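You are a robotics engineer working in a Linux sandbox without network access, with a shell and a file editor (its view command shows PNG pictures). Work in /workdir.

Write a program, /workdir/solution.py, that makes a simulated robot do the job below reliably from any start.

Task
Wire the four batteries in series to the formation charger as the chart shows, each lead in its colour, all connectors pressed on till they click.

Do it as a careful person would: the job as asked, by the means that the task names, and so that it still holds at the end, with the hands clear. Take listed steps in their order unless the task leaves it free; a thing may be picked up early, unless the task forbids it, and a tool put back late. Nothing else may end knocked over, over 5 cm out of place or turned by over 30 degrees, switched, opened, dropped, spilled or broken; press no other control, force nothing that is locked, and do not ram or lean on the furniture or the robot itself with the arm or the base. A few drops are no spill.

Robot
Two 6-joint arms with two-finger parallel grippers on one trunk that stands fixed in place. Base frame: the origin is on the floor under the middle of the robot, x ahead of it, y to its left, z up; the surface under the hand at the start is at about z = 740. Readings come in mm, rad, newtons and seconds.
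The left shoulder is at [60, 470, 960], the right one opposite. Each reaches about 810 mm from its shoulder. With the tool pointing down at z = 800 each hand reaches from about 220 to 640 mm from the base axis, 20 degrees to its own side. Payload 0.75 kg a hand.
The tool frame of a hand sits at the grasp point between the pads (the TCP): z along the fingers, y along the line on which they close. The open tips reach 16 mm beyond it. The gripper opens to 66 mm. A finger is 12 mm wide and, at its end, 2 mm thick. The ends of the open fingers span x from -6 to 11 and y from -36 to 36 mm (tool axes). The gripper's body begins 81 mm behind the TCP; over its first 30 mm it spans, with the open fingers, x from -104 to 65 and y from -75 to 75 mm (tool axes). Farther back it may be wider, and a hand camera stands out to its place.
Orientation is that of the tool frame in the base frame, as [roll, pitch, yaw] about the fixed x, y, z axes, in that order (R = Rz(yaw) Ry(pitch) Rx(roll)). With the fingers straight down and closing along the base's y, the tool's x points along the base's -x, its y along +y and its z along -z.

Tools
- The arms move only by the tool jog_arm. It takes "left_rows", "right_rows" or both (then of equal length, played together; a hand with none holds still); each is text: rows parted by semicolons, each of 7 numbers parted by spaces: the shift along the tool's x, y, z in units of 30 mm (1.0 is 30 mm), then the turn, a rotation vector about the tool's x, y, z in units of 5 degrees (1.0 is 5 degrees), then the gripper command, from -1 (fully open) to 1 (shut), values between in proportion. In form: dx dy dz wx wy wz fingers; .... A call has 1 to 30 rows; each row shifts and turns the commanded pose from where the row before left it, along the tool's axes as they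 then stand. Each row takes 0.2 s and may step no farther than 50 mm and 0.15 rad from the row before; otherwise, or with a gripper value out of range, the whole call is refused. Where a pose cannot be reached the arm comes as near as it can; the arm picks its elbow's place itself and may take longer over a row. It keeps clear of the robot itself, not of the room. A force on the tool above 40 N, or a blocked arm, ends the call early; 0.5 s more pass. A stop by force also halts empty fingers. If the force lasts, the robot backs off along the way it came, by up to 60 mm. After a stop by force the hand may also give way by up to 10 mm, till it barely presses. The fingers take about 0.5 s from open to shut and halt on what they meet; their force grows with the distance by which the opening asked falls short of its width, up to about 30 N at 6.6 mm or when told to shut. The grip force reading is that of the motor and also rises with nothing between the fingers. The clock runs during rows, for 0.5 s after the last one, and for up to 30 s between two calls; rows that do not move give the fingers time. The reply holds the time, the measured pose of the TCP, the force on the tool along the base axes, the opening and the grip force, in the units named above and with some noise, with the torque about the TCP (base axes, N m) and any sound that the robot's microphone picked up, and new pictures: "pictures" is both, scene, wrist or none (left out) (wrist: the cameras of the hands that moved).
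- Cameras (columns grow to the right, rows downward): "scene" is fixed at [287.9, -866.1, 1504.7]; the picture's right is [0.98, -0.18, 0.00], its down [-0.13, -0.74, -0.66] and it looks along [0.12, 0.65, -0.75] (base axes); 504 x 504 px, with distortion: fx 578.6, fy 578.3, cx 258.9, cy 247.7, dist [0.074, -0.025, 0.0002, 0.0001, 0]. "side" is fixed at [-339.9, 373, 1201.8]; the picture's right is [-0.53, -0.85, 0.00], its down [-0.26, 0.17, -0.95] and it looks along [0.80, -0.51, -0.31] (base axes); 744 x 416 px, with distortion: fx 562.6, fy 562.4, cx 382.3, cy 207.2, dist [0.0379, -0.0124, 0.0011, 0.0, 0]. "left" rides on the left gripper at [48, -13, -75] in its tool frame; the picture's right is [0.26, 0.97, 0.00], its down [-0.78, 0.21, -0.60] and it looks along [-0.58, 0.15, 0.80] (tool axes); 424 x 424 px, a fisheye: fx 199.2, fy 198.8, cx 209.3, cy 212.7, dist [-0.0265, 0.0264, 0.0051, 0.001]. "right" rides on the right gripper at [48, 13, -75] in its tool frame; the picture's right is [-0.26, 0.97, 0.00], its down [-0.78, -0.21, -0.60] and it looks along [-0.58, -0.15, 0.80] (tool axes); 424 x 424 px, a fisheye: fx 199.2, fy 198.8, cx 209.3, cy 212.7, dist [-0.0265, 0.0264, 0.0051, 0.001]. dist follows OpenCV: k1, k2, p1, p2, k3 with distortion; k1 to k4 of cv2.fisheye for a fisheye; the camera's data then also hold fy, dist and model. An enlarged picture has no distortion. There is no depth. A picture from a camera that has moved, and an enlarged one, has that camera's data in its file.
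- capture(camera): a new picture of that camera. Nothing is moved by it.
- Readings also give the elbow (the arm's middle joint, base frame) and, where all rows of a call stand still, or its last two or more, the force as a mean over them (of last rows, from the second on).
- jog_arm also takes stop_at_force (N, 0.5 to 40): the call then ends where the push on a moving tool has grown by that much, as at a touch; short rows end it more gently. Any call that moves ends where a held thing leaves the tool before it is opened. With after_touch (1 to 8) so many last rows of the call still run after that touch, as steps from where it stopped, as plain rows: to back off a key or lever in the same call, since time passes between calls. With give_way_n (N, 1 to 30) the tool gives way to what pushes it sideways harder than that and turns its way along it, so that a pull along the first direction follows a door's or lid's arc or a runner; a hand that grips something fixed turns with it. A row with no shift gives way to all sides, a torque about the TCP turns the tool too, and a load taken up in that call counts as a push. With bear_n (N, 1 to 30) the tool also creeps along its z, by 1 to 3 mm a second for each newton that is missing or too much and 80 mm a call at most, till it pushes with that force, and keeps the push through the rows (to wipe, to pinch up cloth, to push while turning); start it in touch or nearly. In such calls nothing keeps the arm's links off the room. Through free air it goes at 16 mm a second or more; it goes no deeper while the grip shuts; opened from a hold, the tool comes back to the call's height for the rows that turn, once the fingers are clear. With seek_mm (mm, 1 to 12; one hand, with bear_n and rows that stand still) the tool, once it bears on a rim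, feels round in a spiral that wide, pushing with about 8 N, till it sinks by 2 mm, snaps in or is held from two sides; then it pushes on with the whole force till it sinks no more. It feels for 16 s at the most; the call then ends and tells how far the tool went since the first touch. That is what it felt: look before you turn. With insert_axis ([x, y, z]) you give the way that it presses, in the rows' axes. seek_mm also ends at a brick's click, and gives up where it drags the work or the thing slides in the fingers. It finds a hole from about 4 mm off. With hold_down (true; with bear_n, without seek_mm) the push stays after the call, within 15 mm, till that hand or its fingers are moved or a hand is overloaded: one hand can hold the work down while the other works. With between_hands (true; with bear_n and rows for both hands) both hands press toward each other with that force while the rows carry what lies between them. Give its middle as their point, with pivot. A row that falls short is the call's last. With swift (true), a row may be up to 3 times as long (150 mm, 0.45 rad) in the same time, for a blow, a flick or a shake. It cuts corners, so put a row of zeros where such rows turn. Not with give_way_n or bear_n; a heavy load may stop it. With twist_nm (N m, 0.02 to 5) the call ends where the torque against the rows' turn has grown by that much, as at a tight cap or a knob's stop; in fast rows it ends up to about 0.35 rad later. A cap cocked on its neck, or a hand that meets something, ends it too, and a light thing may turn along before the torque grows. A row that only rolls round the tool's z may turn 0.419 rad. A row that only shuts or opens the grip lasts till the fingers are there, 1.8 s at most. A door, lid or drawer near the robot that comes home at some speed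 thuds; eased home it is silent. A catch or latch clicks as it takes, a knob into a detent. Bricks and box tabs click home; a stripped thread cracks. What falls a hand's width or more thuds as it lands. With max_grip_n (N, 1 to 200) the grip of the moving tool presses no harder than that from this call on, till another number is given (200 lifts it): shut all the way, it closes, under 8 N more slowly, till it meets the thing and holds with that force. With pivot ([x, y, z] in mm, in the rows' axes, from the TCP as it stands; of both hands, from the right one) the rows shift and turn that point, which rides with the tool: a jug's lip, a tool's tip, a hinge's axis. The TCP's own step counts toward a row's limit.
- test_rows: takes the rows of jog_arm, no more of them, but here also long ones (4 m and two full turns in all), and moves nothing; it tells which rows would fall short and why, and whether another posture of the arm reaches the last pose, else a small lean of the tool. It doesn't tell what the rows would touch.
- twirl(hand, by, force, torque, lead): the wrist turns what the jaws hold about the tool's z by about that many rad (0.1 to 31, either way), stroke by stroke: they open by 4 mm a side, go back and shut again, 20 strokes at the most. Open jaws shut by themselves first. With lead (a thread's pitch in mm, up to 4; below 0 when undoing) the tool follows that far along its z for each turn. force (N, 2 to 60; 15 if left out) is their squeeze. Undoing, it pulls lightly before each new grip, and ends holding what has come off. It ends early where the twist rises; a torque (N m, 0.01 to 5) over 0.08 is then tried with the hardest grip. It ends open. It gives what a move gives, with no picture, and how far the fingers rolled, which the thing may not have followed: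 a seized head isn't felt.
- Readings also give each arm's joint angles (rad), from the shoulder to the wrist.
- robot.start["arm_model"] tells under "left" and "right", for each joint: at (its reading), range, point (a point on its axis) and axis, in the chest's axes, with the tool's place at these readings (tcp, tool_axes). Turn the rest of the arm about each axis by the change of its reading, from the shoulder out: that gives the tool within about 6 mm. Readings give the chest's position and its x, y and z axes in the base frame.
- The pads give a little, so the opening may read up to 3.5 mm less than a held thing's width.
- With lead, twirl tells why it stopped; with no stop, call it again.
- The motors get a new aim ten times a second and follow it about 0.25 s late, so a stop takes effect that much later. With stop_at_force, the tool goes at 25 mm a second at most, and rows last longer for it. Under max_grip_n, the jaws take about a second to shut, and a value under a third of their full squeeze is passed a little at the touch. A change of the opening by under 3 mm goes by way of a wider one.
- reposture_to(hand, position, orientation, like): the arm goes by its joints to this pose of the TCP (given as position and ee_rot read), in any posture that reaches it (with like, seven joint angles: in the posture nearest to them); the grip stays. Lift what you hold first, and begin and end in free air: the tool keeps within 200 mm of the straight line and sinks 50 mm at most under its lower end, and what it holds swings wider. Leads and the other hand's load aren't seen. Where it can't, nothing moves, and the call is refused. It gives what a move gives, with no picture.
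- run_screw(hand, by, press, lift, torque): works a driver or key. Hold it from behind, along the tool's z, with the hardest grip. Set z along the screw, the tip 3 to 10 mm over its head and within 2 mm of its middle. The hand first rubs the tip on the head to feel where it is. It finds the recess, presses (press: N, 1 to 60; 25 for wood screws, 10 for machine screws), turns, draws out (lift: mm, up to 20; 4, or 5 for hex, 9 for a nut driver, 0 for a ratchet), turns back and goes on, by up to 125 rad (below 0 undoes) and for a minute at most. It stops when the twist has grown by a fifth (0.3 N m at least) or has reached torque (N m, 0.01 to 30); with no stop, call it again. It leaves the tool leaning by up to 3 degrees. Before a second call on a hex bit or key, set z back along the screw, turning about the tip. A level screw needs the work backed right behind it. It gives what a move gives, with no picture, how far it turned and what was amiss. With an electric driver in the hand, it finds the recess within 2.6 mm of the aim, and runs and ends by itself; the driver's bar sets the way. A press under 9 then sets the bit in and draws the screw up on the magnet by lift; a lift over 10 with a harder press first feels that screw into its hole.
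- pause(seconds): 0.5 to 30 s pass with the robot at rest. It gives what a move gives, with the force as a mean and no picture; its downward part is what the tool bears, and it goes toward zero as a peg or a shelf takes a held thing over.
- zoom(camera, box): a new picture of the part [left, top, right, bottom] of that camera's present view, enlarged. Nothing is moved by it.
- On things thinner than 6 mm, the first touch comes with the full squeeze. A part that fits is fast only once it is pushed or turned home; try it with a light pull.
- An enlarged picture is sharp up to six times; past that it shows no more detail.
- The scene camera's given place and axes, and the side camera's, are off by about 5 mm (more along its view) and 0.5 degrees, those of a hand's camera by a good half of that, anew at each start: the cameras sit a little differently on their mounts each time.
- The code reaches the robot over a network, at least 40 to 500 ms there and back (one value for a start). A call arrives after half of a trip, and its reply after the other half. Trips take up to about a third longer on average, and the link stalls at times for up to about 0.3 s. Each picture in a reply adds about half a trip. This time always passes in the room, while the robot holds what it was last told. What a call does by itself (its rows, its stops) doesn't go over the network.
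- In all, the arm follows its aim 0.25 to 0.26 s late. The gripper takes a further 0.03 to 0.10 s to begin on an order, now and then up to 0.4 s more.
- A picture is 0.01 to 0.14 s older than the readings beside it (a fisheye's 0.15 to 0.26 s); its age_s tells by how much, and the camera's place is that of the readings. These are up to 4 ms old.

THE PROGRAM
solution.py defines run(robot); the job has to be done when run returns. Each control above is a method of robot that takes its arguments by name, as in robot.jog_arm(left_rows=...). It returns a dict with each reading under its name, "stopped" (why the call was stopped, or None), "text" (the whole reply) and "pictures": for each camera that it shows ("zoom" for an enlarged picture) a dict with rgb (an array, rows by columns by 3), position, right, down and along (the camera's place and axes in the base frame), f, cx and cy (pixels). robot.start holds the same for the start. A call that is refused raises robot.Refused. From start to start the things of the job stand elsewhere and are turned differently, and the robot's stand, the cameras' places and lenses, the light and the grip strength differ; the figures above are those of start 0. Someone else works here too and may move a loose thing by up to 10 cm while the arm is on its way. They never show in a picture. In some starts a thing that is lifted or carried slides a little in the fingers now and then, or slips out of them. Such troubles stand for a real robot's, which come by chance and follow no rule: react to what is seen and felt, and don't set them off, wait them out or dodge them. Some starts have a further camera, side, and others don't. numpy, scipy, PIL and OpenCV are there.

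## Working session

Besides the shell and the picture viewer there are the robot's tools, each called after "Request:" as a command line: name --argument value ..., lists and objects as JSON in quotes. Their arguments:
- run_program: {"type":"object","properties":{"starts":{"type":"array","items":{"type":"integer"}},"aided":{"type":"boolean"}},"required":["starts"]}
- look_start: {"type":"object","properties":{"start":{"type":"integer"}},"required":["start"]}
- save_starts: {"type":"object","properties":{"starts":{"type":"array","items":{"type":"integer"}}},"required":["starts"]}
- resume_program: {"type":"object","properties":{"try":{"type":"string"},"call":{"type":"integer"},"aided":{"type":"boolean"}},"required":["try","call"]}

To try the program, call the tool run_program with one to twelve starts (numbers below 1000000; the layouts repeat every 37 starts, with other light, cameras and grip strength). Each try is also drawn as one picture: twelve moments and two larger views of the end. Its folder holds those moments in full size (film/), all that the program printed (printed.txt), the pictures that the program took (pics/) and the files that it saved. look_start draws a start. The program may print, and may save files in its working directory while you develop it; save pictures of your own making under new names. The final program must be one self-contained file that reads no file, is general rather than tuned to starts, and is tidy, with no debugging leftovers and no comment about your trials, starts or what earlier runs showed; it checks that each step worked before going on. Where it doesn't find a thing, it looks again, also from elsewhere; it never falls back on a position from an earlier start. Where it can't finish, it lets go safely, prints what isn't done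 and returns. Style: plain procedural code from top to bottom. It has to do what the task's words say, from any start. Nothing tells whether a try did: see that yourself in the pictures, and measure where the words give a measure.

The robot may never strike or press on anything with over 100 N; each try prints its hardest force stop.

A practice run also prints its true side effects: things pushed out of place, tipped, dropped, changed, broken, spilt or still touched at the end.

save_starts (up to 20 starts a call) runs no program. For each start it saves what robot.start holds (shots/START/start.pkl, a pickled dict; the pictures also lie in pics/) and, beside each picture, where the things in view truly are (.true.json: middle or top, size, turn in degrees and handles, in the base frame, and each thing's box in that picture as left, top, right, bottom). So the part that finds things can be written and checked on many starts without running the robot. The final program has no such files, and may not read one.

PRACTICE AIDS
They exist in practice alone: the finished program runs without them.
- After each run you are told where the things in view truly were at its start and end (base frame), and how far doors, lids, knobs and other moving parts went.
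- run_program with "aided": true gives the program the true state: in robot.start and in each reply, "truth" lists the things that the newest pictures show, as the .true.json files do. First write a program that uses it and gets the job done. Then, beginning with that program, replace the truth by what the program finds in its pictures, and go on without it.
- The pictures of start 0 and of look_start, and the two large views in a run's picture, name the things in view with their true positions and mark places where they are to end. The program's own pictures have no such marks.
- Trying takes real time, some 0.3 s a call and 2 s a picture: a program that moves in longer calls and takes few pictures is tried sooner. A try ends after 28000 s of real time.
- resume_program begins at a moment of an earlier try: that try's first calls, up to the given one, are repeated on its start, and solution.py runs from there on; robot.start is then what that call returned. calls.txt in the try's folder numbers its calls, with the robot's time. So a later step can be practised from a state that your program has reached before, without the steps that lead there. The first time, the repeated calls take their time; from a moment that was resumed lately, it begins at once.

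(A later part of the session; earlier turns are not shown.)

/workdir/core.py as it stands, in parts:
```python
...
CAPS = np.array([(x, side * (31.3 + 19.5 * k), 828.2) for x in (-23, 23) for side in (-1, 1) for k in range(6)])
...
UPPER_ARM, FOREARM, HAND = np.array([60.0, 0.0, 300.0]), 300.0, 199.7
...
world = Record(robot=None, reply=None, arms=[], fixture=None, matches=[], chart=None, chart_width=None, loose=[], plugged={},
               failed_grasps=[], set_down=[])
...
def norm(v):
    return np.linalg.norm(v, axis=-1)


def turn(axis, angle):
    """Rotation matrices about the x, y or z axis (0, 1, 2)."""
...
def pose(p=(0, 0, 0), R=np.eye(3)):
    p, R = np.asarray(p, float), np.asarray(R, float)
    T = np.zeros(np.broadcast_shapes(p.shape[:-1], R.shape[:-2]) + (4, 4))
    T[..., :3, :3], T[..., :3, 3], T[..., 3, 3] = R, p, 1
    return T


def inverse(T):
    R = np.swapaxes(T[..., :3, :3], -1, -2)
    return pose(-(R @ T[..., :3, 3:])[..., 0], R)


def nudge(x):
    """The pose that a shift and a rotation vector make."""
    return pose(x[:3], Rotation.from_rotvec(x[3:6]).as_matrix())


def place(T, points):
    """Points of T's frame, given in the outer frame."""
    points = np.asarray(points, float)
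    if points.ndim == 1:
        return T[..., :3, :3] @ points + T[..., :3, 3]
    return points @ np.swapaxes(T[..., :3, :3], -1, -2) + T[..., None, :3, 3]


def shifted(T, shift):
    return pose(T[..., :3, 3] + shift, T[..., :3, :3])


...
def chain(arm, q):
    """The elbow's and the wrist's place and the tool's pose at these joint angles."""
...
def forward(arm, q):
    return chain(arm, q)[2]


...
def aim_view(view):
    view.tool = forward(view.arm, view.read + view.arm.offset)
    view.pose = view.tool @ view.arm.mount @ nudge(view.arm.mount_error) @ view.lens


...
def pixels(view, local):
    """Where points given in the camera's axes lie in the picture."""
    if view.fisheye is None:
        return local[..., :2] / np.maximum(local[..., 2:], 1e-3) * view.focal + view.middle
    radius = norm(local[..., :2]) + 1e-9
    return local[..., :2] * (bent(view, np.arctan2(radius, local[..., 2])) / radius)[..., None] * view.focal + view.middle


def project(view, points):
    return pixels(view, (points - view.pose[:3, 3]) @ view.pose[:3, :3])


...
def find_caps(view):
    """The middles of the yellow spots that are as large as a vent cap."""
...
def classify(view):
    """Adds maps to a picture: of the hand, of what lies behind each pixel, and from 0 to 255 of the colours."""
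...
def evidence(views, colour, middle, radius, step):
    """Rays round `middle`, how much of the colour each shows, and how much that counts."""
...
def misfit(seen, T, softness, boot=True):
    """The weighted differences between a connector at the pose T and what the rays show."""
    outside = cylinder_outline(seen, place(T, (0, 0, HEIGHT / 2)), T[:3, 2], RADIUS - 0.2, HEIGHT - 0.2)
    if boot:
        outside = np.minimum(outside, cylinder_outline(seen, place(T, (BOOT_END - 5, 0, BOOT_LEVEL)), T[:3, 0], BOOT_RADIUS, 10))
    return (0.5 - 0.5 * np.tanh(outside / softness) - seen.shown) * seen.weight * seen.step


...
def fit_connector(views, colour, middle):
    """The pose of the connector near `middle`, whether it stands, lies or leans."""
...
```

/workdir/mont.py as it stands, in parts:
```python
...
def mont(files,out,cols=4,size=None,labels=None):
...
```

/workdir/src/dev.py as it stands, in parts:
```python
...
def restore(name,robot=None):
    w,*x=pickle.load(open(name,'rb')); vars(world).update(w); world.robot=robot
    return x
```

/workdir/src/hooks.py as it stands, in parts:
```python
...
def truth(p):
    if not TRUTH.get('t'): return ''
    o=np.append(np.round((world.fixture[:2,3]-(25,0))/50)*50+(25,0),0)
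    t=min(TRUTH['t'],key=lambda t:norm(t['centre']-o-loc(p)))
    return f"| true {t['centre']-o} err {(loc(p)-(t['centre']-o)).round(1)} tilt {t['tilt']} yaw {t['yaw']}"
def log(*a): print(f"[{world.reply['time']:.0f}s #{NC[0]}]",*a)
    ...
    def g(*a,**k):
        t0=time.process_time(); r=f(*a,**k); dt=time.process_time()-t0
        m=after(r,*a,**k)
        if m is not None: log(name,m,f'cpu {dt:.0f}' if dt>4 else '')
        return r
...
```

```bash
cd /workdir && grep -E "^\[(32[0-9][0-9]|33[0-9][0-9]|9[5-9][0-9]|18[67][0-9]|19[0-9][0-9]|26[0-9][0-9])s" runs/017_start18/log.txt | grep -E "press|hover|look_in|pick|!!" | cut -c1-380; ls runs/017_start18/*exam.pkl | head -20; cat mont.py
```

```text
[953s #503] press B+ NO CLICK (-1.4,3.6,843.2|2,10) (-2.1,2.8,843.3|1,8) (-2.6,2.3,843.2|2,9) (-1.4,2.7,844.6|1,1) | true [-63. -32. 864.] err [ 2.6 -5.7  1. ] tilt 4 yaw -125.0
[958s #506] look_in_hand lean 9 s 11.7 off 0.1 around 20 mouth moved [-1.9  0.  -0.5] now (-130.9,-36.0,830.3) tilt 6 top@82 boot@-125/6 | true [-130.  -35.  832.] err [-0.9 -1.  -1.7] tilt 4 yaw -125.0 
[961s #508] hover B+ q [0.81 0.35 1.75 0.09 0.9  2.64] (-61.0,-36.4,865.7) tilt 0 top@43 boot@-127/0 | true [-61. -36. 868.] err [ 0.  -0.4 -2.3] tilt 3 yaw -127.0
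[981s #525] !! jog_arm stopped in row 4 (right hand): the force on the tool passed its limit at 40 N (the readings are from after the stop); the commanded pose is now the measured one None
[984s #527] press B+ NO CLICK (-0.3,-0.5,845.0|2,2) (-1.4,-1.4,843.6|3,3) (-2.1,-2.8,839.4|1,4) (-1.7,-2.6,838.0|1,13) (-1.4,-2.5,837.2|1,18) (-1.5,-3.6,834.7|1,18) (-1.6,-3.6,828.1|5,19) (-1.4,-3.4,828.1|0,5) | true [-63. -37. 853.] err [ 2.   0.6 12.7] tilt 5 yaw -125.0
[990s #530] look_in_hand lean 3 s 11.0 off 0.4 around 17 mouth moved [ 1.5 -0.  -0.5] now (-132.8,-43.7,826.4) tilt 5 top@-104 boot@-125/-5 | true [-132.  -42.  833.] err [-0.8 -1.7 -6.6] tilt 4 yaw -124.0 
[993s #532] hover B+ q [0.82 0.41 1.65 0.03 1.04 2.58] (-59.8,-35.3,864.3) tilt 0 top@30 boot@-119/0 | true [-59. -33. 871.] err [-0.8 -2.3 -6.7] tilt 2 yaw -118.0
[1872s #990] press B- NO CLICK (0.8,0.7,842.7|2,-0) (0.3,-0.4,840.0|0,2) (0.0,-1.6,835.7|1,4) (-0.2,-1.6,832.5|1,12) (0.0,-1.6,832.1|2,20) (0.5,-1.8,831.6|2,24) (1.2,-2.1,828.2|2,23) (1.5,-2.3,825.9|0,29) (1.2,-2.3,826.2|0,1) | true [ -60. -125.  849.] err [-2.9 -1.6 13.7] tilt 9 yaw -133.0
[1877s #993] look_in_hand lean 38 s 8.7 off 1.0 around 118 mouth moved [2.6 0.  2.1] now (-90.8,-126.3,882.0) tilt 12 top@-55 boot@-175/6 | true [ -91. -126.  888.] err [ 0.2 -0.3 -6. ] tilt 9 yaw -173.0 
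[1904s #1013] press B- NO CLICK (0.7,0.5,841.9|6,-1) (0.3,0.1,839.2|1,1) (-0.3,-1.6,834.1|3,2) (-0.2,-1.7,830.4|2,8) (-0.3,-1.8,828.6|2,19) (-0.1,-1.8,828.2|0,22) (0.4,-1.8,825.5|2,24) (0.3,-1.7,825.9|1,0) | true [ -61. -124.  850.] err [-0.7 -0.  14.9] tilt 5 yaw -101.0
[1908s #1016] look_in_hand lean 33 s 2.5 off 0.8 around 117 mouth moved [ 3.9  0.  -5. ] now (-62.7,-151.7,883.5) tilt 19 top@95 boot@-89/19 | true [ -64. -152.  885.] err [ 1.3  0.3 -1.5] tilt 18 yaw -88.0 
[1912s #1018] hover B- q [0.58 0.65 1.38 0.2  1.66 0.34] (-60.4,-123.7,868.1) tilt 0 top@-100 boot@-105/-0 | true [ -61. -123.  869.] err [ 0.6 -0.7 -0.9] tilt 1 yaw -104.0
[1935s #1036] press B- NO CLICK (1.6,0.2,841.1|6,-1) (0.4,-0.7,839.2|4,1) (0.4,-1.4,836.3|2,5) (0.4,-1.7,834.3|1,10) (0.5,-1.4,833.0|1,15) (0.7,-1.6,831.9|2,21) (0.7,-1.6,831.7|1,26) (0.9,-1.6,831.5|3,33) (0.6,-1.6,831.8|5,3) | true [ -62. -124.  850.] err [ 1.6  0.3 18.1] tilt 1 yaw -103.0
[1939s #1039] look_in_hand lean 33 s 2.5 off 0.8 around 117 mouth moved [0. 0. 0.] now (-35.4,-156.0,882.0) tilt 19 top@106 boot@-94/18 | true [ -36. -155.  884.] err [ 0.6 -1.  -2. ] tilt 19 yaw -92.0 
[1942s #1041] hover B- q [0.58 0.66 1.39 0.2  1.65 0.34] (-63.6,-123.2,862.7) tilt 0 top@51 boot@-105/0 | true [ -64. -123.  865.] err [ 0.4 -0.2 -2.3] tilt 2 yaw -103.0
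[1968s #1062] press B- NO CLICK (-0.9,0.4,841.0|3,1) (-0.6,-0.3,840.0|4,2) (0.3,-1.6,837.9|2,4) (0.4,-1.6,835.3|2,6) (0.5,-1.7,832.7|2,12) (0.5,-1.6,831.9|2,20) (0.6,-1.6,831.7|4,27) (0.6,-1.5,831.6|3,29) (0.5,-1.5,832.0|3,1) | true [ -62. -124.  850.] err [-1.6  0.8 12.7] tilt 1 yaw -103.0
[2626s #1395] pick lean -0 s 12.2 off 0.1 around -158 q [0.16 0.4  2.01 0.18 0.74 1.54] 
[2628s #1397] look_in_hand lean 0 s 12.0 off 0.4 around -154 mouth moved [-0.3  0.  -0.2] now (-30.5,-216.9,828.9) tilt 6 top@-80 boot@67/5 | true [ -31. -216.  832.] err [ 0.5 -0.9 -3.1] tilt 9 yaw 68.0 
[2636s #1399] hover B- q [ 0.69  0.27  1.87 -0.01  1.01 -0.93] (-59.4,-126.4,864.8) tilt 0 top@119 boot@-113/0 | true [ -59. -126.  868.] err [-0.4 -0.4 -3.2] tilt 4 yaw -113.0
[2662s #1420] press B- NO CLICK (0.5,1.7,840.3|4,1) (0.4,1.8,839.8|0,4) (0.3,1.7,839.8|1,8) (0.3,2.1,839.3|3,13) (-0.5,-0.2,834.8|4,6) (-0.1,-0.1,831.8|5,12) (0.0,-1.1,829.5|1,22) (-0.2,-1.4,828.3|1,24) (-0.1,-1.3,828.7|1,-0) | true [ -62. -125.  850.] err [ 2.6 -1.4 14.8] tilt 2 yaw -109.0
[2668s #1423] look_in_hand lean 4 s 9.7 off 0.9 around -159 mouth moved [-1.2  0.  -2.4] now (-123.3,-152.0,794.4) tilt 4 top@-94 boot@-108/-4 | true [-123. -152.  797.] err [-0.3 -0.  -2.6] tilt 2 yaw -109.0 
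[2673s #1425] hover B- q [ 0.73  0.3   1.84 -0.06  1.06 -0.91] (-63.9,-126.3,863.5) tilt 1 top@25 boot@-105/1 | true [ -64. -126.  866.] err [ 0.1 -0.3 -2.5] tilt 3 yaw -106.0
[2695s #1442] press B- CLICK (0.0,0.1,839.4|4,0) (-0.8,-0.8,837.7|2,1) (-0.3,-0.6,836.6|2,4) (-0.2,-0.5,834.0|4,6) (-0.2,-0.3,831.8|3,12) (-0.3,-0.7,831.2|1,19) (0.0,-1.2,829.9|2,21) (-0.3,-1.2,825.1|3,21*) (-0.4,-1.2,825.2|1,-3) | true [ -62. -125.  847.] err [-1.9 -1.3 16.5] tilt 3 yaw -102.0
[3238s #1763] pick lean -70 s 4.4 off 0.1 around 82 q [0.65 0.25 2.36 0.79 0.55 1.44] 
[3241s #1765] look_in_hand lean -66 s 4.3 off 1.2 around 82 mouth moved [-0.6  0.   1.3] now (-136.1,263.2,826.3) tilt 87 top@83 boot@-6/-14 | true [-136.  264.  826.] err [-0.1 -0.8  0.3] tilt 89 yaw -7.0 
[3248s #1767] hover A+ q [ 1.34  0.92  1.17 -1.12  1.5   2.11] (-60.7,122.9,866.0) tilt 1 top@47 boot@-59/0 | true [-61. 124. 867.] err [ 0.3 -1.1 -1. ] tilt 3 yaw -58.0
[3274s #1788] press A+ NO CLICK (0.2,0.5,840.6|4,-2) (0.0,0.3,838.7|2,3) (0.1,0.3,836.2|4,6) (0.2,0.2,833.6|2,11) (0.2,0.1,831.3|1,16) (0.2,-0.0,831.2|6,22) (0.3,-0.1,831.2|3,27) (0.3,-0.1,831.2|2,32) (0.2,-0.0,831.4|2,3) | true [-61. 124. 849.] err [ 0.3 -1.1 17. ] tilt 3 yaw -58.0
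[3278s #1791] look_in_hand lean -66 s 4.0 off 2.0 around 82 mouth moved [-0.6  0.   0.6] now (-60.0,155.5,885.9) tilt 26 top@40 boot@-77/13 | true [-61. 156. 886.] err [ 1.  -0.5 -0.1] tilt 28 yaw -76.0 
[3283s #1793] hover A+ q [ 1.34  0.91  1.2  -1.13  1.49  2.12] (-61.4,124.0,864.5) tilt 0 top@-75 boot@-60/-0 | true [-62. 125. 865.] err [ 0.6 -1.  -0.5] tilt 2 yaw -58.0
[3308s #1814] press A+ NO CLICK (0.2,-1.0,841.5|8,1) (0.0,-0.0,839.9|0,1) (0.7,0.5,837.6|2,4) (0.7,0.5,834.6|6,8) (0.7,0.4,831.7|4,14) (0.7,0.3,831.7|7,23) (0.8,0.3,831.7|1,26) (0.8,0.3,831.6|4,32) (0.6,0.4,832.0|5,-3) | true [-61. 124. 849.] err [-0.4  0.  15.5] tilt 3 yaw -57.0
[3310s #1816] !! jog_arm stopped in row 4 (left hand): the force on the tool passed its limit at 40 N (the readings are from after the stop); the commanded pose is now the measured one None
[3312s #1817] look_in_hand lean -60 s 5.0 off 2.2 around 82 mouth moved [ 0.3 -0.   0.9] now (-61.7,124.6,854.6) tilt 5 top@72 boot@-67/4 | true [-62. 125. 855.] err [ 0.3 -0.4 -0.4] tilt 5 yaw -64.0 
[3317s #1819] hover A+ q [ 1.32  0.87  1.19 -1.06  1.45  2.06] (-57.6,122.3,874.2) tilt 1 top@-175 boot@-59/1 | true [-58. 123. 875.] err [ 0.4 -0.7 -0.8] tilt 3 yaw -56.0
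[3342s #1839] press A+ NO CLICK (1.3,-0.1,840.3|8,2) (-0.0,0.2,837.0|4,2) (-0.0,0.1,835.4|2,6) (-0.0,0.1,833.1|3,13) (0.2,0.2,831.0|6,18) (0.2,0.2,831.0|2,22) (0.2,0.1,830.9|2,27) (0.3,0.0,830.9|4,32) (-0.0,0.3,831.2|4,-3) | true [-62. 124. 848.] err [ 4.4 -1.7 26.2] tilt 1 yaw -57.0
[3347s #1842] look_in_hand lean -46 s 3.9 off 2.9 around 81 mouth moved [-2.3 -0.   0.4] now (-129.7,122.4,833.9) tilt 10 top@51 boot@-20/-3 | true [-130.  124.  833.] err [ 0.3 -1.6  0.9] tilt 11 yaw -16.0 
[3352s #1844] hover A+ q [ 1.25  0.57  1.59 -1.    0.94  1.86] (-63.5,124.7,876.2) tilt 1 top@86 boot@-82/1 | true [-63. 125. 876.] err [-0.5 -0.3  0.2] tilt 2 yaw -78.0
[3368s #1857] press A+ NO CLICK (-0.9,-0.3,844.5|3,-1) (-1.8,1.7,843.0|1,2) (-0.5,1.4,841.3|3,7) (0.0,1.4,841.4|3,-1) | true [-62. 125. 858.] err [-1.5 -0.3 18.2] tilt 1 yaw -78.0
runs/017_start18/0066_exam.pkl
runs/017_start18/0122_exam.pkl
runs/017_start18/0164_exam.pkl
runs/017_start18/0202_exam.pkl
runs/017_start18/0264_exam.pkl
runs/017_start18/0300_exam.pkl
runs/017_start18/0339_exam.pkl
runs/017_start18/0374_exam.pkl
runs/017_start18/0413_exam.pkl
runs/017_start18/0453_exam.pkl
runs/017_start18/0574_exam.pkl
runs/017_start18/0693_exam.pkl
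runs/017_start18/0773_exam.pkl
runs/017_start18/0791_exam.pkl
runs/017_start18/0833_exam.pkl
runs/017_start18/0886_exam.pkl
runs/017_start18/0924_exam.pkl
runs/017_start18/0955_exam.pkl
runs/017_start18/1096_exam.pkl
runs/017_start18/1155_exam.pkl
import sys
from PIL import Image, ImageDraw
def mont(files,out,cols=4,size=None,labels=None):
    ims=[Image.open(f).convert('RGB') if isinstance(f,str) else Image.fromarray(f) for f in files]
    if size: ims=[im.resize((size,int(size*im.height/im.width)),Image.LANCZOS) for im in ims]
    w=max(i.width for i in ims); h=max(i.height for i in ims)
    rows=(len(ims)+cols-1)//cols
    M=Image.new('RGB',(w*min(cols,len(ims)),h*rows))
    for k,im in enumerate(ims):
        d=ImageDraw.Draw(im)
        lab=labels[k] if labels else (files[k].split('/')[-1] if isinstance(files[k],str) else str(k))
        d.rectangle([0,0,6*len(lab)+4,12],fill=(0,0,0)); d.text((2,0),lab,fill=(255,255,0))
        M.paste(im,((k%cols)*w,(k//cols)*h))
    M.save(out)
if __name__=='__main__':
    mont(sys.argv[4:],sys.argv[1],int(sys.argv[2]),int(sys.argv[3]) or None)
```

```bash
cd /workdir && cat > m24.py <<'E'
import sys
exec(open('core.py').read()); exec(open('src/dev.py').read())
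from mont import mont
ims=[];L=[]
for n in sys.argv[2:]:
    V,col,mid=restore(f'runs/{sys.argv[1]}/{n}_exam.pkl')
    for v in V:
        uv=project(v,mid); r=int(30*v.focal[0]/norm(mid-v.pose[:3,3])); x,y=uv.astype(int)
        P=np.pad(v.rgb,((r,r),(r,r),(0,0)))[y:y+2*r,x:x+2*r]
        ims.append((255*(P/255.)**0.6).astype(np.uint8)); L.append(f'{n} {v.rgb.shape[0]} {2*r}px')
mont(ims,'view/a.png',6,230,L)
E
python3 m24.py 017_start18 0574 0453 0202 0773 0264 0833 1096 1341
```

```text
(no output)
```

View /workdir/view/a.png

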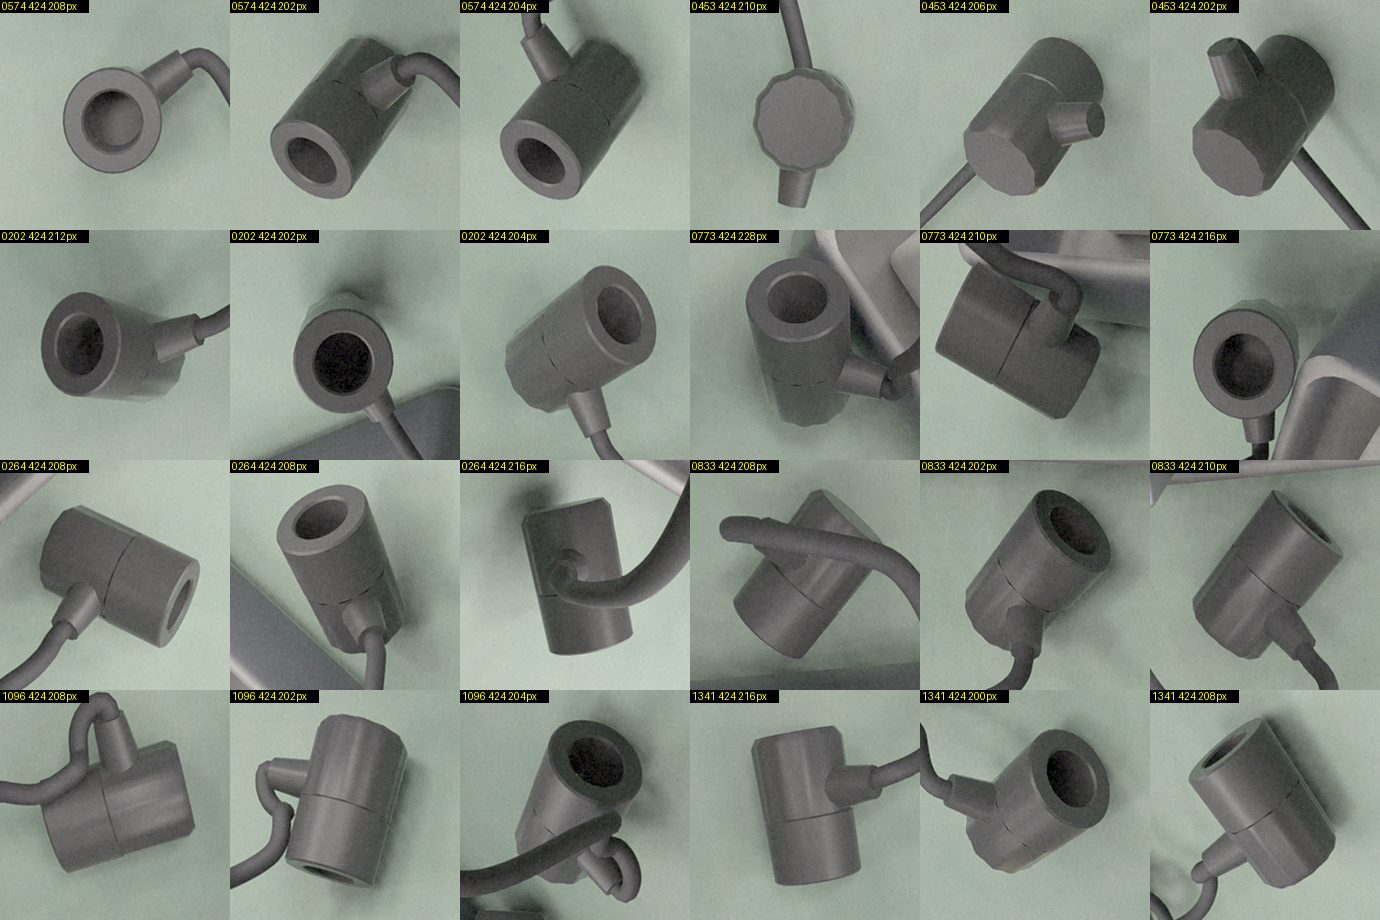

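```bash
cd /workdir && cat > m25.py <<'E'
# collect slim data from run 017 into one pickle per start
import sys,glob
exec(open('core.py').read()); exec(open('src/dev.py').read())
for st in (18,33):
    d=f'runs/017_start{st}'; log=open(d+'/log.txt').read(); out=[]; arms=None
    for f in sorted(glob.glob(d+'/*.pkl')):
        n,tag=os.path.basename(f)[:-4].split('_',1); x=restore(f)
        if arms is None:
            arms={a.name:a for a in world.arms}; M=[Record(view=Record(**{k:v for k,v in vars(m.view).items() if k not in('maps','hand','reach','bare','gaps')}),caps=m.caps,uv=m.uv,middle=m.middle,weight=1.) for m in world.matches]; W=dict(fixture=world.fixture,chart=world.chart)
        V=x[0] if isinstance(x[0],list) else [x[0]]
        for v in V: v.arm=arms[v.arm.name]
        m=re.search(rf'#{int(n)}\] (examine|look_in_hand).*true \[(.*?)\] err.*tilt (\d+) yaw ([-\d.]+)',log)
        t=None if not m or tag not in('exam','hand') else (np.array(m.group(2).split(),float),int(m.group(3)),float(m.group(4)))
        out.append(Record(n=int(n),tag=tag,views=V,args=x[1:],truth=t,plugged=dict(world.plugged) and {k:Record(colour=p.colour,pose=p.pose,middle=p.middle) for k,p in world.plugged.items()}))
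    pickle.dump((list(arms.values()),M,W,out),open(f'data17_{st}.pkl','wb')); print(st,len(out))
E
time python3 m25.py; ls -la data17*; rm runs/017_*/*.pkl; du -sh runs
```

```text
18 134
33 133
-rw-r--r-- 1 agent agent 210979204 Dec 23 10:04 data17_18.pkl
-rw-r--r-- 1 agent agent 240695318 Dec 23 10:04 data17_33.pkl
1.7G	runs
real	0m11.766s
user	0m1.853s
sys	0m4.291s
```

```bash
cd /workdir && cat > m26.py <<'E'
import sys
exec(open('core.py').read()); exec(open('src/dev.py').read())
def load(st):
    arms,M,W,out=pickle.load(open(f'data17_{st}.pkl','rb')); world.arms=arms; world.matches=M; world.fixture=W['fixture']; world.chart=W['chart']; world.chart_width=235
    return out
if __name__=='__main__':
  for st in (18,33):
    out=load(st); print(st,'fixture',world.fixture[:2,3],np.degrees(world.fixture[1,0]))
    for a in world.arms: print(a.name,np.degrees(a.offset).round(2),a.mount_error[:3].round(1),np.degrees(a.mount_error[3:]).round(2),(a.shoulder-a.told_shoulder).round(1))
    for m in world.matches:
        aim_view(m.view); e=project(m.view,place(world.fixture,m.caps))-m.uv
        print(m.view.arm.name,len(m.caps),place(inverse(world.fixture),m.view.pose[:3,3]).round(),m.view.read.round(1),e.mean(0).round(2),e.std(0).round(2))
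E
python3 m26.py
```

```text
18 fixture [421.91 -98.03] -0.012276872484180022
left [-0.32  0.17 -0.05  0.5   0.93 -0.8 ] [1.3 1.4 1.2] [-0.39  0.22  0.13] [-0.5  0.3 -0.6]
right [ 0.16  0.42 -0.12  0.32  0.72 -1.19] [ 0.1  1.3 -1.8] [-0.04  0.35  0.16] [ 0.5 -0.3  0.6]
right 19 [ -78.  -57. 1070.] [ 0.8  0.3  1.3 -0.   1.4  0.5] [0.13 0.06] [0.23 0.12]
right 16 [  -8.  -24. 1016.] [0.7 0.9 0.6 0.  1.8 0.1] [-0.05 -0.03] [0.1  0.09]
right 23 [-116.    9. 1031.] [ 1.2  0.2  1.9 -0.9  1.  -2.3] [0.07 0.07] [0.17 0.11]
right 20 [  24. -128. 1043.] [ 0.6  0.2  1.6  0.2  1.  -2.2] [-0.02  0.05] [0.17 0.14]
right 24 [ -75.   78. 1038.] [ 1.2  0.7  1.1 -0.7  1.6 -2.1] [-0.13 -0.17] [0.12 0.14]
right 22 [  82. -115. 1041.] [ 0.6  0.6  1.   0.2  1.6 -1.9] [0.15 0.02] [0.13 0.11]
right 18 [  45. -128. 1039.] [0.3 0.5 1.4 0.8 1.4 0.9] [-0.01  0.12] [0.26 0.2 ]
right 20 [ -71. -114. 1045.] [ 0.6 -0.1  2.3  0.7  0.3  1.9] [ 0.03 -0.06] [0.09 0.1 ]
right 24 [-104.   53. 1038.] [ 1.   0.3  1.5 -0.4  1.2  2.2] [-0.14 -0.02] [0.11 0.11]
left 18 [ -78.  115. 1029.] [ 1.   0.8  0.7  0.   1.4 -0.1] [-0.03  0.11] [0.11 0.09]
left 17 [   9.  114. 1042.] [ 1.   0.6  1.   0.   1.2 -2.2] [-0.09 -0.12] [0.12 0.12]
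left 24 [-117.    9. 1042.] [ 1.4  1.   0.5 -0.8  1.6 -2. ] [-0.04  0.11] [0.11 0.25]
left 20 [ -96.   80. 1042.] [ 1.3  0.5  1.4 -0.7  0.9 -1.9] [ 0.03 -0.02] [0.12 0.18]
left 22 [-112.   84. 1034.] [ 1.   0.6  1.1 -0.1  1.1  1. ] [0.04 0.02] [0.11 0.1 ]
left 16 [  35.  129. 1044.] [0.7 0.6 1.1 0.7 1.1 1.9] [ 0.04 -0.06] [0.09 0.12]
left 18 [ -88.  113. 1033.] [1.  0.3 1.7 0.2 0.4 2. ] [0.04 0.01] [0.14 0.1 ]
left 24 [  24.   71. 1062.] [0.8 0.8 0.6 0.3 1.4 2.2] [ 0.02 -0.03] [0.11 0.1 ]
33 fixture [ 522.38 -151.19] -0.02800169523057005
left [ 0.56  0.22 -0.19 -0.15 -1.18  4.04] [-0.4 -0.1  1.6] [-0.13  0.03 -0.01] [-1.8  3.4  0.2]
right [-0.38 -0.18 -0.14  1.49  1.56 -0.27] [-0.7 -1.5  1.7] [0.02 0.36 0.22] [ 1.8 -3.4 -3.6]
right 19 [-181.   -7. 1064.] [ 0.8  0.3  1.3 -0.   1.4  0.5] [ 0.07 -0.02] [0.11 0.11]
right 18 [ -55.  -52. 1058.] [ 0.6  0.7  0.7 -0.   1.7 -0.1] [-0.02  0.07] [0.09 0.13]
right 20 [ -75.   80. 1029.] [ 1.   0.7  1.1 -0.8  1.5 -2.2] [ 0.07 -0.14] [0.1  0.11]
right 19 [ -16. -127. 1040.] [ 0.5  0.3  1.5  0.1  1.  -2. ] [ 0.03 -0.13] [0.23 0.2 ]
right 24 [-115.   -7. 1035.] [ 1.   0.2  1.8 -0.9  0.9 -1.9] [-0.1  0.2] [0.12 0.11]
right 17 [   3. -136. 1036.] [0.1 0.5 1.4 0.8 1.3 1. ] [ 0.15 -0.2 ] [0.09 0.12]
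right 24 [-110.  -72. 1030.] [0.5 0.  2.1 0.5 0.3 1.6] [-0.09 -0.13] [0.11 0.19]
right 21 [-82.  35. 985.] [ 0.8  0.4  1.5 -0.4  1.   1.9] [-0.09  0.08] [0.12 0.12]
right 24 [  81.  -78. 1043.] [0.3 0.9 0.5 0.5 1.8 2. ] [0.03 0.16] [0.09 0.15]
left 17 [-100.  112. 1022.] [0.8 0.8 0.7 0.3 1.  1.1] [-0.05 -0.03] [0.1 0.1]
left 20 [ -98.   84. 1041.] [ 1.1  0.9  0.7 -0.5  1.1 -2.3] [0.03 0.01] [0.14 0.1 ]
left 15 [ -96.  120. 1017.] [ 1.1  0.7  1.  -0.6  0.9 -2. ] [-0.03 -0.04] [0.1  0.08]
left 17 [ -90.  118. 1038.] [0.8 0.6 1.1 0.2 0.7 1.8] [-0.11 -0.06] [0.07 0.08]
left 14 [ -39.  141. 1039.] [0.7 0.7 1.  0.5 0.8 1.9] [-0.01  0.04] [0.08 0.11]
left 22 [-116.   76. 1037.] [ 1.   0.7  0.9 -0.1  0.9  2.1] [ 0.31 -0.04] [0.11 0.13]
left 24 [-137.   40. 1028.] [ 1.1  0.9  0.5 -0.3  1.2  2.1] [-0.09  0.1 ] [0.1  0.13]
left 14 [ -2. 118. 993.] [0.7 1.  0.7 0.5 1.  2.3] [-0.05  0.03] [0.05 0.13]
```

```bash
cd /workdir && cat > m27.py <<'E'
from m26 import *
import m26
def near_match(v):
    aim_view(v); uv=find_caps(v)
    if len(uv)<6: return None
    P=project(v,place(world.fixture,CAPS)); d,k=cKDTree(uv).query(P); g=d<3
    return Record(view=v,caps=CAPS[g],uv=uv[k[g]],weight=1.) if g.sum()>=6 else None
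D={}
for st in (18,33):
    out=load(st); M=list(world.matches); seen=[]
    for o in out:
        if o.tag.startswith('find'):
            for v in o.views:
                if any(s[0]==v.arm.name and abs(s[1]-v.read).max()<1e-4 for s in seen): continue
                seen.append((v.arm.name,v.read)); m=near_match(v)
                if m: M.append(m)
    E=[]
    for o in out:
        if o.tag=='exam' and o.truth:
            V=[classify(v) for v in o.views]; f=fit_connector(V,o.args[0],o.args[1])
            if f is None or f.flaw>.3: continue
            for v in V:
                seen1=evidence([v],o.args[0],f.middle,26,1.0); T0=f.pose
                r=least_squares(lambda x:np.append(misfit(seen1,shifted(T0,v.pose[:3,:2]@x),.6),0),[0,0.])
                E.append(Record(view=Record(**{k:w for k,w in vars(v).items() if k not in('maps','hand','reach','bare','gaps','rgb')}),p=o.truth[0],uv=project(v,f.middle+v.pose[:3,:2]@r.x)))
    for m in M: m.view=Record(**{k:w for k,w in vars(m.view).items() if k not in('rgb',)})
    D[st]=(world.arms,M,E,world.fixture); print(st,len(M),len(E))
    for m in M[17:29]:
        e=project(m.view,place(world.fixture,m.caps))-m.uv
        print(m.view.arm.name,len(m.caps),place(inverse(world.fixture),m.view.pose[:3,3]).round(),m.view.read.round(1),e.mean(0).round(2),e.std(0).round(2))
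pickle.dump(D,open('caldata.pkl','wb'))
E
time python3 m27.py
```

```text
18 86 75
right 12 [-128. -154. 1026.] [0.6 0.1 1.8 0.1 1.4 0.3] [ 0.51 -0.52] [0.26 0.15]
right 13 [  -9. -176. 1033.] [0.4 0.4 1.4 0.1 1.5 0.4] [-0.17 -0.21] [0.16 0.1 ]
right 17 [-133. -160. 1038.] [ 0.7  0.1  1.8 -0.   1.4  0. ] [ 0.49 -0.4 ] [0.3  0.22]
right 11 [  65. -222. 1018.] [ 0.4  0.7  1.   0.   1.8 -0.9] [ 0.28 -0.65] [0.33 0.24]
right 15 [-123. -157. 1034.] [ 0.7  0.2  1.8 -0.   1.4  0.1] [ 0.45 -0.48] [0.32 0.21]
right 9 [ 102. -172.  979.] [ 0.5  0.9  0.7 -0.1  1.7 -0.6] [-0.41 -0.5 ] [0.18 0.47]
right 17 [-132. -162. 1029.] [ 0.8  0.1  1.8 -0.1  1.4 -0.2] [ 0.59 -0.01] [0.23 0.19]
right 15 [-149. -159. 1033.] [ 0.8  0.1  1.8 -0.   1.4 -0.3] [ 1.04 -0.06] [0.18 0.22]
right 15 [ -35. -194. 1039.] [ 0.6  0.3  1.6 -0.1  1.4 -0.8] [ 0.47 -0.14] [0.17 0.17]
right 8 [-109. -146. 1033.] [0.5 0.1 1.9 0.2 1.3 0.9] [-0.35 -0.22] [0.06 0.13]
right 12 [   9. -178. 1033.] [0.3 0.3 1.5 0.2 1.4 1. ] [-0.37 -0.04] [0.09 0.1 ]
right 9 [ 137. -157.  977.] [0.3 0.6 1.2 0.2 1.3 1.6] [-0.73  0.84] [0.11 0.16]
33 86 75
right 9 [-112. -147. 1024.] [0.3 0.3 1.5 0.1 1.4 0.7] [-0.41 -0.17] [0.28 0.2 ]
right 11 [  15. -180. 1025.] [0.1 0.6 1.1 0.2 1.5 1.2] [ 0.19 -0.59] [0.1  0.36]
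right 12 [ 139. -164.  977.] [0.2 1.  0.5 0.2 1.5 1.9] [-0.9   0.26] [0.14 0.17]
right 16 [-135. -157. 1029.] [ 0.5  0.3  1.5 -0.1  1.5 -0.2] [-0.08 -0.37] [0.22 0.11]
right 8 [ -23. -199. 1024.] [ 0.4  0.6  1.1 -0.2  1.6 -0.7] [0.19 0.01] [0.22 0.1 ]
right 9 [ 110. -189.  975.] [ 0.4  1.   0.6 -0.2  1.5 -1.7] [ 0.37 -0.7 ] [0.48 0.33]
right 16 [-134. -158. 1025.] [ 0.5  0.3  1.5 -0.1  1.5 -0.2] [ 0.2  -0.17] [0.12 0.12]
right 8 [ -25. -198. 1026.] [ 0.4  0.6  1.1 -0.2  1.6 -0.7] [ 0.11 -0.09] [0.2  0.16]
right 8 [ 111. -188.  975.] [ 0.4  1.   0.6 -0.2  1.6 -1.7] [ 0.22 -0.48] [0.1 0.1]
right 12 [ -94. -150. 1031.] [0.3 0.2 1.7 0.2 1.3 1.3] [-0.47 -0.07] [0.13 0.11]
right 10 [  19. -191. 1028.] [0.1 0.5 1.3 0.2 1.4 1.5] [-0.42 -0.55] [0.08 0.27]
right 13 [ 141. -171.  977.] [0.2 0.8 0.8 0.1 1.3 2.2] [-0.47  0.07] [0.62 0.21]
real	1m13.774s
user	1m56.240s
sys	0m2.066s
```

```bash
cd /workdir && cat > m28.py <<'E'
import sys
exec(open('core.py').read()); exec(open('src/dev.py').read())
D=pickle.load(open('caldata.pkl','rb')); TRUE={18:(425,-100),33:(525,-150)}
def torques(arm,q):
    el,wr,T=chain(arm,q); out=np.zeros(q.shape)
    R0=turn(2,arm.side*q[...,0]); up=R0@turn(1,q[...,1]); fore=up@turn(1,q[...,2]); R3=fore@turn(2,arm.side*q[...,3]); R4=R3@turn(1,q[...,4])
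    hand=wr+90*T[...,:3,2]-15*T[...,:3,0]; g=np.array([0,0,-1.])
    tq=lambda o,ax,ms:sum(m*np.sum(np.cross(p-o,g)*ax,-1) for m,p in ms)/1000
    out[...,1]=tq(arm.shoulder,R0[...,1],[(1.6,el),(.7,wr),(.9,hand)]); out[...,2]=tq(el,R0[...,1],[(.7,wr),(.9,hand)])
    out[...,3]=tq(wr,arm.side*fore[...,2],[(.9,hand)]); out[...,4]=tq(wr,R3[...,1],[(.9,hand)]); out[...,5]=tq(wr,arm.side*T[...,:3,2],[(.9,hand)])
    return out
def fit(st,use,terms,test=True,verbose=True):
    arms,M,E,F=D[st]; FT=pose((*TRUE[st],0))
    S={'off':[.04]*6,'mnt':[2,2,5,.005,.005,.005],'sh':[5,5,2.5],'flex':[1e-9,.01,.01,.05,.05,.1],'foc':[.005],'len':[2,2,2],'c':[1,1]}
    G={'fx':[300,300,.003],'capz':[5],'caps':[.01,.01]}
    sp=np.concatenate([np.array(S[k])*(1 if k in terms else 1e-6) for a in arms for k in S]+[np.array(G[k])*(1 if k in terms else 1e-6) for k in G])
    def unpack(x):
        i=0;P={}
        for a in arms:
            for k in S: P[a.name,k]=x[i:i+len(S[k])]; i+=len(S[k])
        for k in G: P[k]=x[i:i+len(G[k])]; i+=len(G[k])
        return P
    def proj(P,v,pts):
        global FOREARM,UPPER_ARM
        a=v.arm; a.shoulder=a.told_shoulder+P[a.name,'sh']; q=v.read+P[a.name,'off']
        if 'flex' in terms:
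            if not hasattr(v,'tq'): v.tq=torques(a,v.read)
            q=q+P[a.name,'flex']*v.tq
        L=P[a.name,'len']; FOREARM=300+L[0]; UPPER_ARM=np.array([60+L[1],0,300+L[2]])
        C=forward(a,q)@a.mount@nudge(P[a.name,'mnt'])@v.lens; FOREARM=300.; UPPER_ARM=np.array([60.,0,300])
        uv=pixels(v,(pts-C[:3,3])@C[:3,:3]); return (uv-v.middle)*(1+P[a.name,'foc'])+v.middle+P[a.name,'c']*(v.fisheye is not None),C
    def fix(P): return FT@pose((*P['fx'][:2],0),turn(2,P['fx'][2]))
    def rc(P,ms): return [proj(P,m.view,place(fix(P),m.caps*(*(1+P['caps']),1)+(0,0,P['capz'][0])))[0]-m.uv for m in ms]
    def re(P):
        o=[]
        for e in E:
            p=place(fix(P),e.p-FT[:3,3]); uv,C=proj(P,e.view,p); o.append((uv-e.uv)*norm(p-C[:3,3])/e.view.focal[0])
        return np.array(o)
    ms=M[:17] if use=='cal' else M[:17]+M[17::3]
    def f(y):
        P=unpack(y*sp); r=[v.ravel()/.3 for v in rc(P,ms)]+[y]
        if use=='all': r.append(re(P).ravel()/.5)
        return np.concatenate(r)
    r=least_squares(f,np.zeros(len(sp)),loss='soft_l1',max_nfev=12); P=unpack(r.x*sp)
    rms=lambda L:np.sqrt(np.mean(np.concatenate(L)**2)); e=re(P); left=np.array([x.view.arm.name=='left' for x in E])
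    print(st,use,terms,f'cost {r.cost:.0f} cal {rms(rc(P,M[:17])):.3f} surv {rms(rc(P,M[17:])):.3f} conn L {rms([e[left]]):.2f} R {rms([e[~left]]):.2f}','fx',P['fx'][:2].round(1),'capz',P['capz'].round(1),P['caps']*100)
    if verbose:
      for a in arms: print('    ',a.name,*[f"{k} {(P[a.name,k]*{'off':57.3,'flex':57.3,'foc':100,'mnt':np.array([1,1,1,57.3,57.3,57.3])}.get(k,1)).round(2)}" for k in S if k in terms])
    return P
if __name__=='__main__':
  for st in (18,33):
    fit(st,'cal','off mnt sh fx')
    fit(st,'all','off mnt sh fx capz')
    fit(st,'all','off mnt flex fx capz')
    fit(st,'all','off mnt sh flex fx capz caps foc len c')
E
time python3 m28.py
```

```text
18 cal off mnt sh fx cost 81 cal 0.159 surv 0.609 conn L 47649181.40 R 61574159.31 fx [-3.1  2. ] capz [0.] [-0.  0.]
     left off [-0.34  0.17 -0.05  0.5   0.93 -0.8 ] mnt [ 1.3   1.31  1.14 -0.4   0.22  0.14] sh [-0.58  0.29 -0.62]
     right off [ 0.17  0.43 -0.12  0.32  0.72 -1.2 ] mnt [ 0.07  1.36 -1.8  -0.03  0.34  0.18] sh [ 0.58 -0.29  0.61]
18 all off mnt sh fx capz cost 444750 cal 104.771 surv 124.507 conn L 344.45 R 241.74 fx [251.  -50.5] capz [-0.1] [0. 0.]
     left off [ 0.   -0.03  0.01 -0.   -0.01  0.01] mnt [-0.   -0.01 -0.04  0.   -0.   -0.  ] sh [-0.04  0.    0.  ] c [0. 0.]
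     right off [ 0.   -0.07 -0.04 -0.02 -0.03  0.03] mnt [-0.   -0.01 -0.06  0.   -0.    0.  ] sh [-0.03  0.01  0.01] c [ 0. -0.]
18 all off mnt flex fx capz cost 444709 cal 104.763 surv 124.503 conn L 344.19 R 241.69 fx [251.1 -50.5] capz [-0.1] [0. 0.]
     left off [ 0.   -0.03  0.01 -0.   -0.01  0.01] mnt [-0.   -0.01 -0.04  0.   -0.   -0.  ] flex [ 0. -0. -0.  0. -0.  0.] c [0. 0.]
     right off [ 0.   -0.07 -0.04 -0.02 -0.03  0.03] mnt [-0.   -0.01 -0.06  0.   -0.    0.  ] flex [ 0. -0. -0.  0. -0.  0.] c [ 0. -0.]
18 all off mnt sh flex fx capz caps foc len c cost 444691 cal 104.763 surv 124.504 conn L 343.98 R 241.62 fx [251.  -50.5] capz [-0.1] [0. 0.]
     left off [ 0.   -0.03  0.01 -0.   -0.01  0.01] mnt [-0.   -0.01 -0.04  0.   -0.   -0.  ] sh [-0.04  0.    0.  ] flex [ 0. -0. -0.  0. -0.  0.] foc [-0.] len [-0.   -0.01 -0.  ] c [0. 0.]
     right off [ 0.   -0.07 -0.04 -0.02 -0.03  0.03] mnt [-0.   -0.01 -0.06  0.   -0.    0.  ] sh [-0.03  0.01  0.01] flex [-0. -0. -0.  0. -0.  0.] foc [-0.] len [-0. -0.  0.] c [ 0. -0.]
33 cal off mnt sh fx cost 404 cal 0.434 surv 1.128 conn L 104182129.48 R 102243187.51 fx [ 0.2 -2.2] capz [0.] [0. 0.]
     left off [ 0.15  0.06  0.01  0.2  -1.24  3.05] mnt [ 0.34  0.51  1.18 -0.04  0.04 -0.04] sh [-1.45 -0.06 -0.08]
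     right off [-0.94  0.41 -0.42  1.46  1.62 -0.65] mnt [ 0.64 -0.77  0.73  0.06  0.06  0.02] sh [ 1.45  0.06 -0.07]
33 all off mnt sh fx capz cost 527530 cal 121.953 surv 170.709 conn L 198.70 R 176.67 fx [407.7 -66.4] capz [-0.3] [ 0. -0.]
     left off [-0.03 -0.07  0.04 -0.09 -0.02 -0.04] mnt [-0.   -0.02 -0.12  0.   -0.    0.  ] sh [-0.12  0.07 -0.  ] c [0. 0.]
     right off [-0.29 -0.74 -0.58 -0.22 -0.34  0.14] mnt [ 0.01 -0.   -0.27  0.   -0.    0.  ] sh [ 0.01 -0.05  0.06] c [-0.   -0.01]
33 all off mnt flex fx capz cost 527057 cal 121.837 surv 170.486 conn L 199.17 R 176.55 fx [407.8 -66.3] capz [-0.3] [ 0. -0.]
     left off [-0.03 -0.07  0.05 -0.09 -0.02 -0.04] mnt [-0.   -0.02 -0.12  0.   -0.    0.  ] flex [-0.   -0.01  0.    0.   -0.   -0.  ] c [0. 0.]
     right off [-0.29 -0.73 -0.57 -0.22 -0.34  0.13] mnt [ 0.01 -0.   -0.26  0.   -0.    0.  ] flex [-0.   -0.05 -0.02 -0.   -0.01  0.  ] c [-0.   -0.01]
33 all off mnt sh flex fx capz caps foc len c cost 527178 cal 121.608 surv 169.802 conn L 215.96 R 183.91 fx [407.9 -61. ] capz [-0.3] [0. 0.]
     left off [-0.04 -0.07  0.05 -0.09 -0.02 -0.04] mnt [-0.   -0.02 -0.12  0.   -0.   -0.  ] sh [-0.12  0.07  0.  ] flex [ 0.   -0.01  0.    0.   -0.   -0.  ] foc [-0.] len [-0.01 -0.02 -0.01] c [0. 0.]
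     right off [-0.3  -0.74 -0.57 -0.22 -0.34  0.14] mnt [ 0.01 -0.   -0.27  0.   -0.    0.  ] sh [ 0.01 -0.05  0.06] flex [ 0.   -0.05 -0.02 -0.   -0.01  0.  ] foc [-0.01] len [-0.01 -0.02  0.03] c [-0.   -0.01]
real	0m30.234s
user	0m36.685s
sys	0m0.100s
```

```bash
cd /workdir && sed -i 's/e.p-FT\[:3,3\]/e.p/; s/r=least_squares(f,np.zeros(len(sp)),loss=.soft_l1.,max_nfev=12)/r=least_squares(f,least_squares(f,np.zeros(len(sp)),max_nfev=6,method="trf",x_scale="jac").x,loss="soft_l1",max_nfev=8)/; s/300,300,.003/10,10,.003/' m28.py && time OMP_NUM_THREADS=1 python3 m28.py
```

```text
18 cal off mnt sh fx cost 225 cal 0.299 surv 0.618 conn L 1.28 R 1.06 fx [-2.   0.9] capz [0.] [ 0. -0.]
     left off [-0.23 -0.09  0.21  0.37  0.66 -0.77] mnt [ 1.53  1.23  3.53 -0.15  0.13  0.11] sh [ 0.29  0.65 -0.31]
     right off [ 0.01  0.12  0.04  0.31  0.59 -1.38] mnt [ 1.04  0.45 -0.37 -0.04  0.13  0.04] sh [ 0.07 -0.82 -0.06]
18 all off mnt sh fx capz cost 390 cal 0.195 surv 0.403 conn L 0.49 R 0.54 fx [-2.7  0.8] capz [1.9] [-0.  0.]
     left off [-0.18 -0.11  0.07  0.47  0.84 -0.65] mnt [ 1.17  0.74  2.05 -0.21  0.16  0.1 ] sh [ 0.76  0.61 -0.66] c [-0.24 -0.65]
     right off [ 0.03  0.31 -0.1   0.32  0.72 -1.29] mnt [ 0.99  1.43 -1.42  0.15  0.03 -0.02] sh [-0.09 -0.82  1.88] c [-0.47 -0.45]
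18 all off mnt flex fx capz cost 1348 cal 0.697 surv 0.512 conn L 2.15 R 0.77 fx [-1.7  0.9] capz [0.1] [-0. -0.]
     left off [-0.18 -0.09  0.27  0.21  0.6  -0.24] mnt [ 0.55  0.75  1.65 -0.09  0.05  0.05] flex [-0.    0.01  0.06  0.18  0.95 -0.89] c [-0.17 -0.3 ]
     right off [-0.14  0.    0.07  0.38  0.56 -1.34] mnt [ 0.77  0.38 -0.1  -0.03  0.09 -0.03] flex [ -0.     0.01   0.05   0.17  -0.36 -10.2 ] c [-0.31 -0.1 ]
18 all off mnt sh flex fx capz caps foc len c cost 527 cal 0.257 surv 0.443 conn L 0.52 R 0.69 fx [-3.1  0.9] capz [0.6] [-0.04  0.04]
     left off [-0.14 -0.01  0.06  0.47  0.75 -0.64] mnt [ 1.29  1.18  2.72 -0.13  0.1   0.08] sh [ 0.86  0.72 -0.07] flex [-0.    0.01  0.05  0.18  0.87 -0.76] foc [0.16] len [-0.15 -0.17 -0.08] c [-0.37 -0.45]
     right off [ 0.06  0.08 -0.    0.32  0.63 -1.26] mnt [ 0.85  0.71 -0.87 -0.04  0.09 -0.02] sh [-0.21 -0.88  0.09] flex [ 0.    0.01  0.04  0.33 -0.27 -8.46] foc [-0.] len [-0.15 -0.13 -0.1 ] c [-0.34 -0.16]
33 cal off mnt sh fx cost 498 cal 0.481 surv 0.716 conn L 1.28 R 1.37 fx [-0.4 -1.9] capz [0.] [-0.  0.]
     left off [ 0.19  0.05  0.09  0.05 -1.32  3.78] mnt [ 0.3   0.63  1.38 -0.04  0.05 -0.1 ] sh [-1.96 -0.02  0.07]
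     right off [-0.85  0.38 -0.38  1.51  1.54 -0.59] mnt [ 0.53 -0.96  1.27  0.08  0.08  0.07] sh [ 1.87  0.11 -0.25]
33 all off mnt sh fx capz cost 2054 cal 1.201 surv 0.862 conn L 1.91 R 0.96 fx [-2.2 -0.3] capz [1.] [-0.  0.]
     left off [ 0.26  0.01  0.06  0.11 -0.76  1.53] mnt [ 0.12  0.29  0.38 -0.01  0.02 -0.05] sh [-1.18  0.17  0.06] c [-0.09 -0.04]
     right off [-0.65  0.15 -0.18  1.58  1.48 -0.2 ] mnt [ 0.44 -0.77  1.34  0.08  0.05  0.03] sh [ 1.59 -0.3  -0.24] c [-0.2   0.29]
33 all off mnt flex fx capz cost 2495 cal 1.632 surv 1.009 conn L 2.38 R 1.26 fx [-2.9 -0.7] capz [0.7] [0. 0.]
     left off [ 0.37  0.07  0.    0.14 -0.49  0.83] mnt [ 0.09  0.12  0.14 -0.    0.02 -0.04] flex [ 0.    0.   -0.02  0.49 -0.53 10.98] c [-0.07  0.  ]
     right off [-0.7   0.22 -0.11  1.46  1.37 -0.23] mnt [ 0.52 -0.67  0.49  0.07  0.05  0.03] flex [ 0.    0.02  0.04 -0.42  0.06  0.77] c [-0.2   0.26]
33 all off mnt sh flex fx capz caps foc len c cost 1124 cal 0.755 surv 0.560 conn L 1.54 R 0.84 fx [-1.7 -0.5] capz [1.] [-0.01 -0.07]
     left off [ 0.24 -0.02  0.12  0.09 -0.94  2.23] mnt [ 0.1   0.45  0.68 -0.03  0.03 -0.06] sh [-1.72  0.29  0.02] flex [-0.   -0.   -0.02  0.48 -0.47  9.46] foc [-0.02] len [-0.01  0.1  -0.04] c [-0.11 -0.09]
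     right off [-0.64  0.2  -0.21  1.54  1.56 -0.25] mnt [ 0.43 -0.86  1.4   0.06  0.05  0.03] sh [ 2.05 -0.32 -0.23] flex [ 0.   -0.01  0.02 -0.42 -0.13  0.94] foc [0.05] len [-0.   -0.07 -0.13] c [-0.21  0.25]
real	1m6.304s
user	1m6.134s
sys	0m0.139s
```

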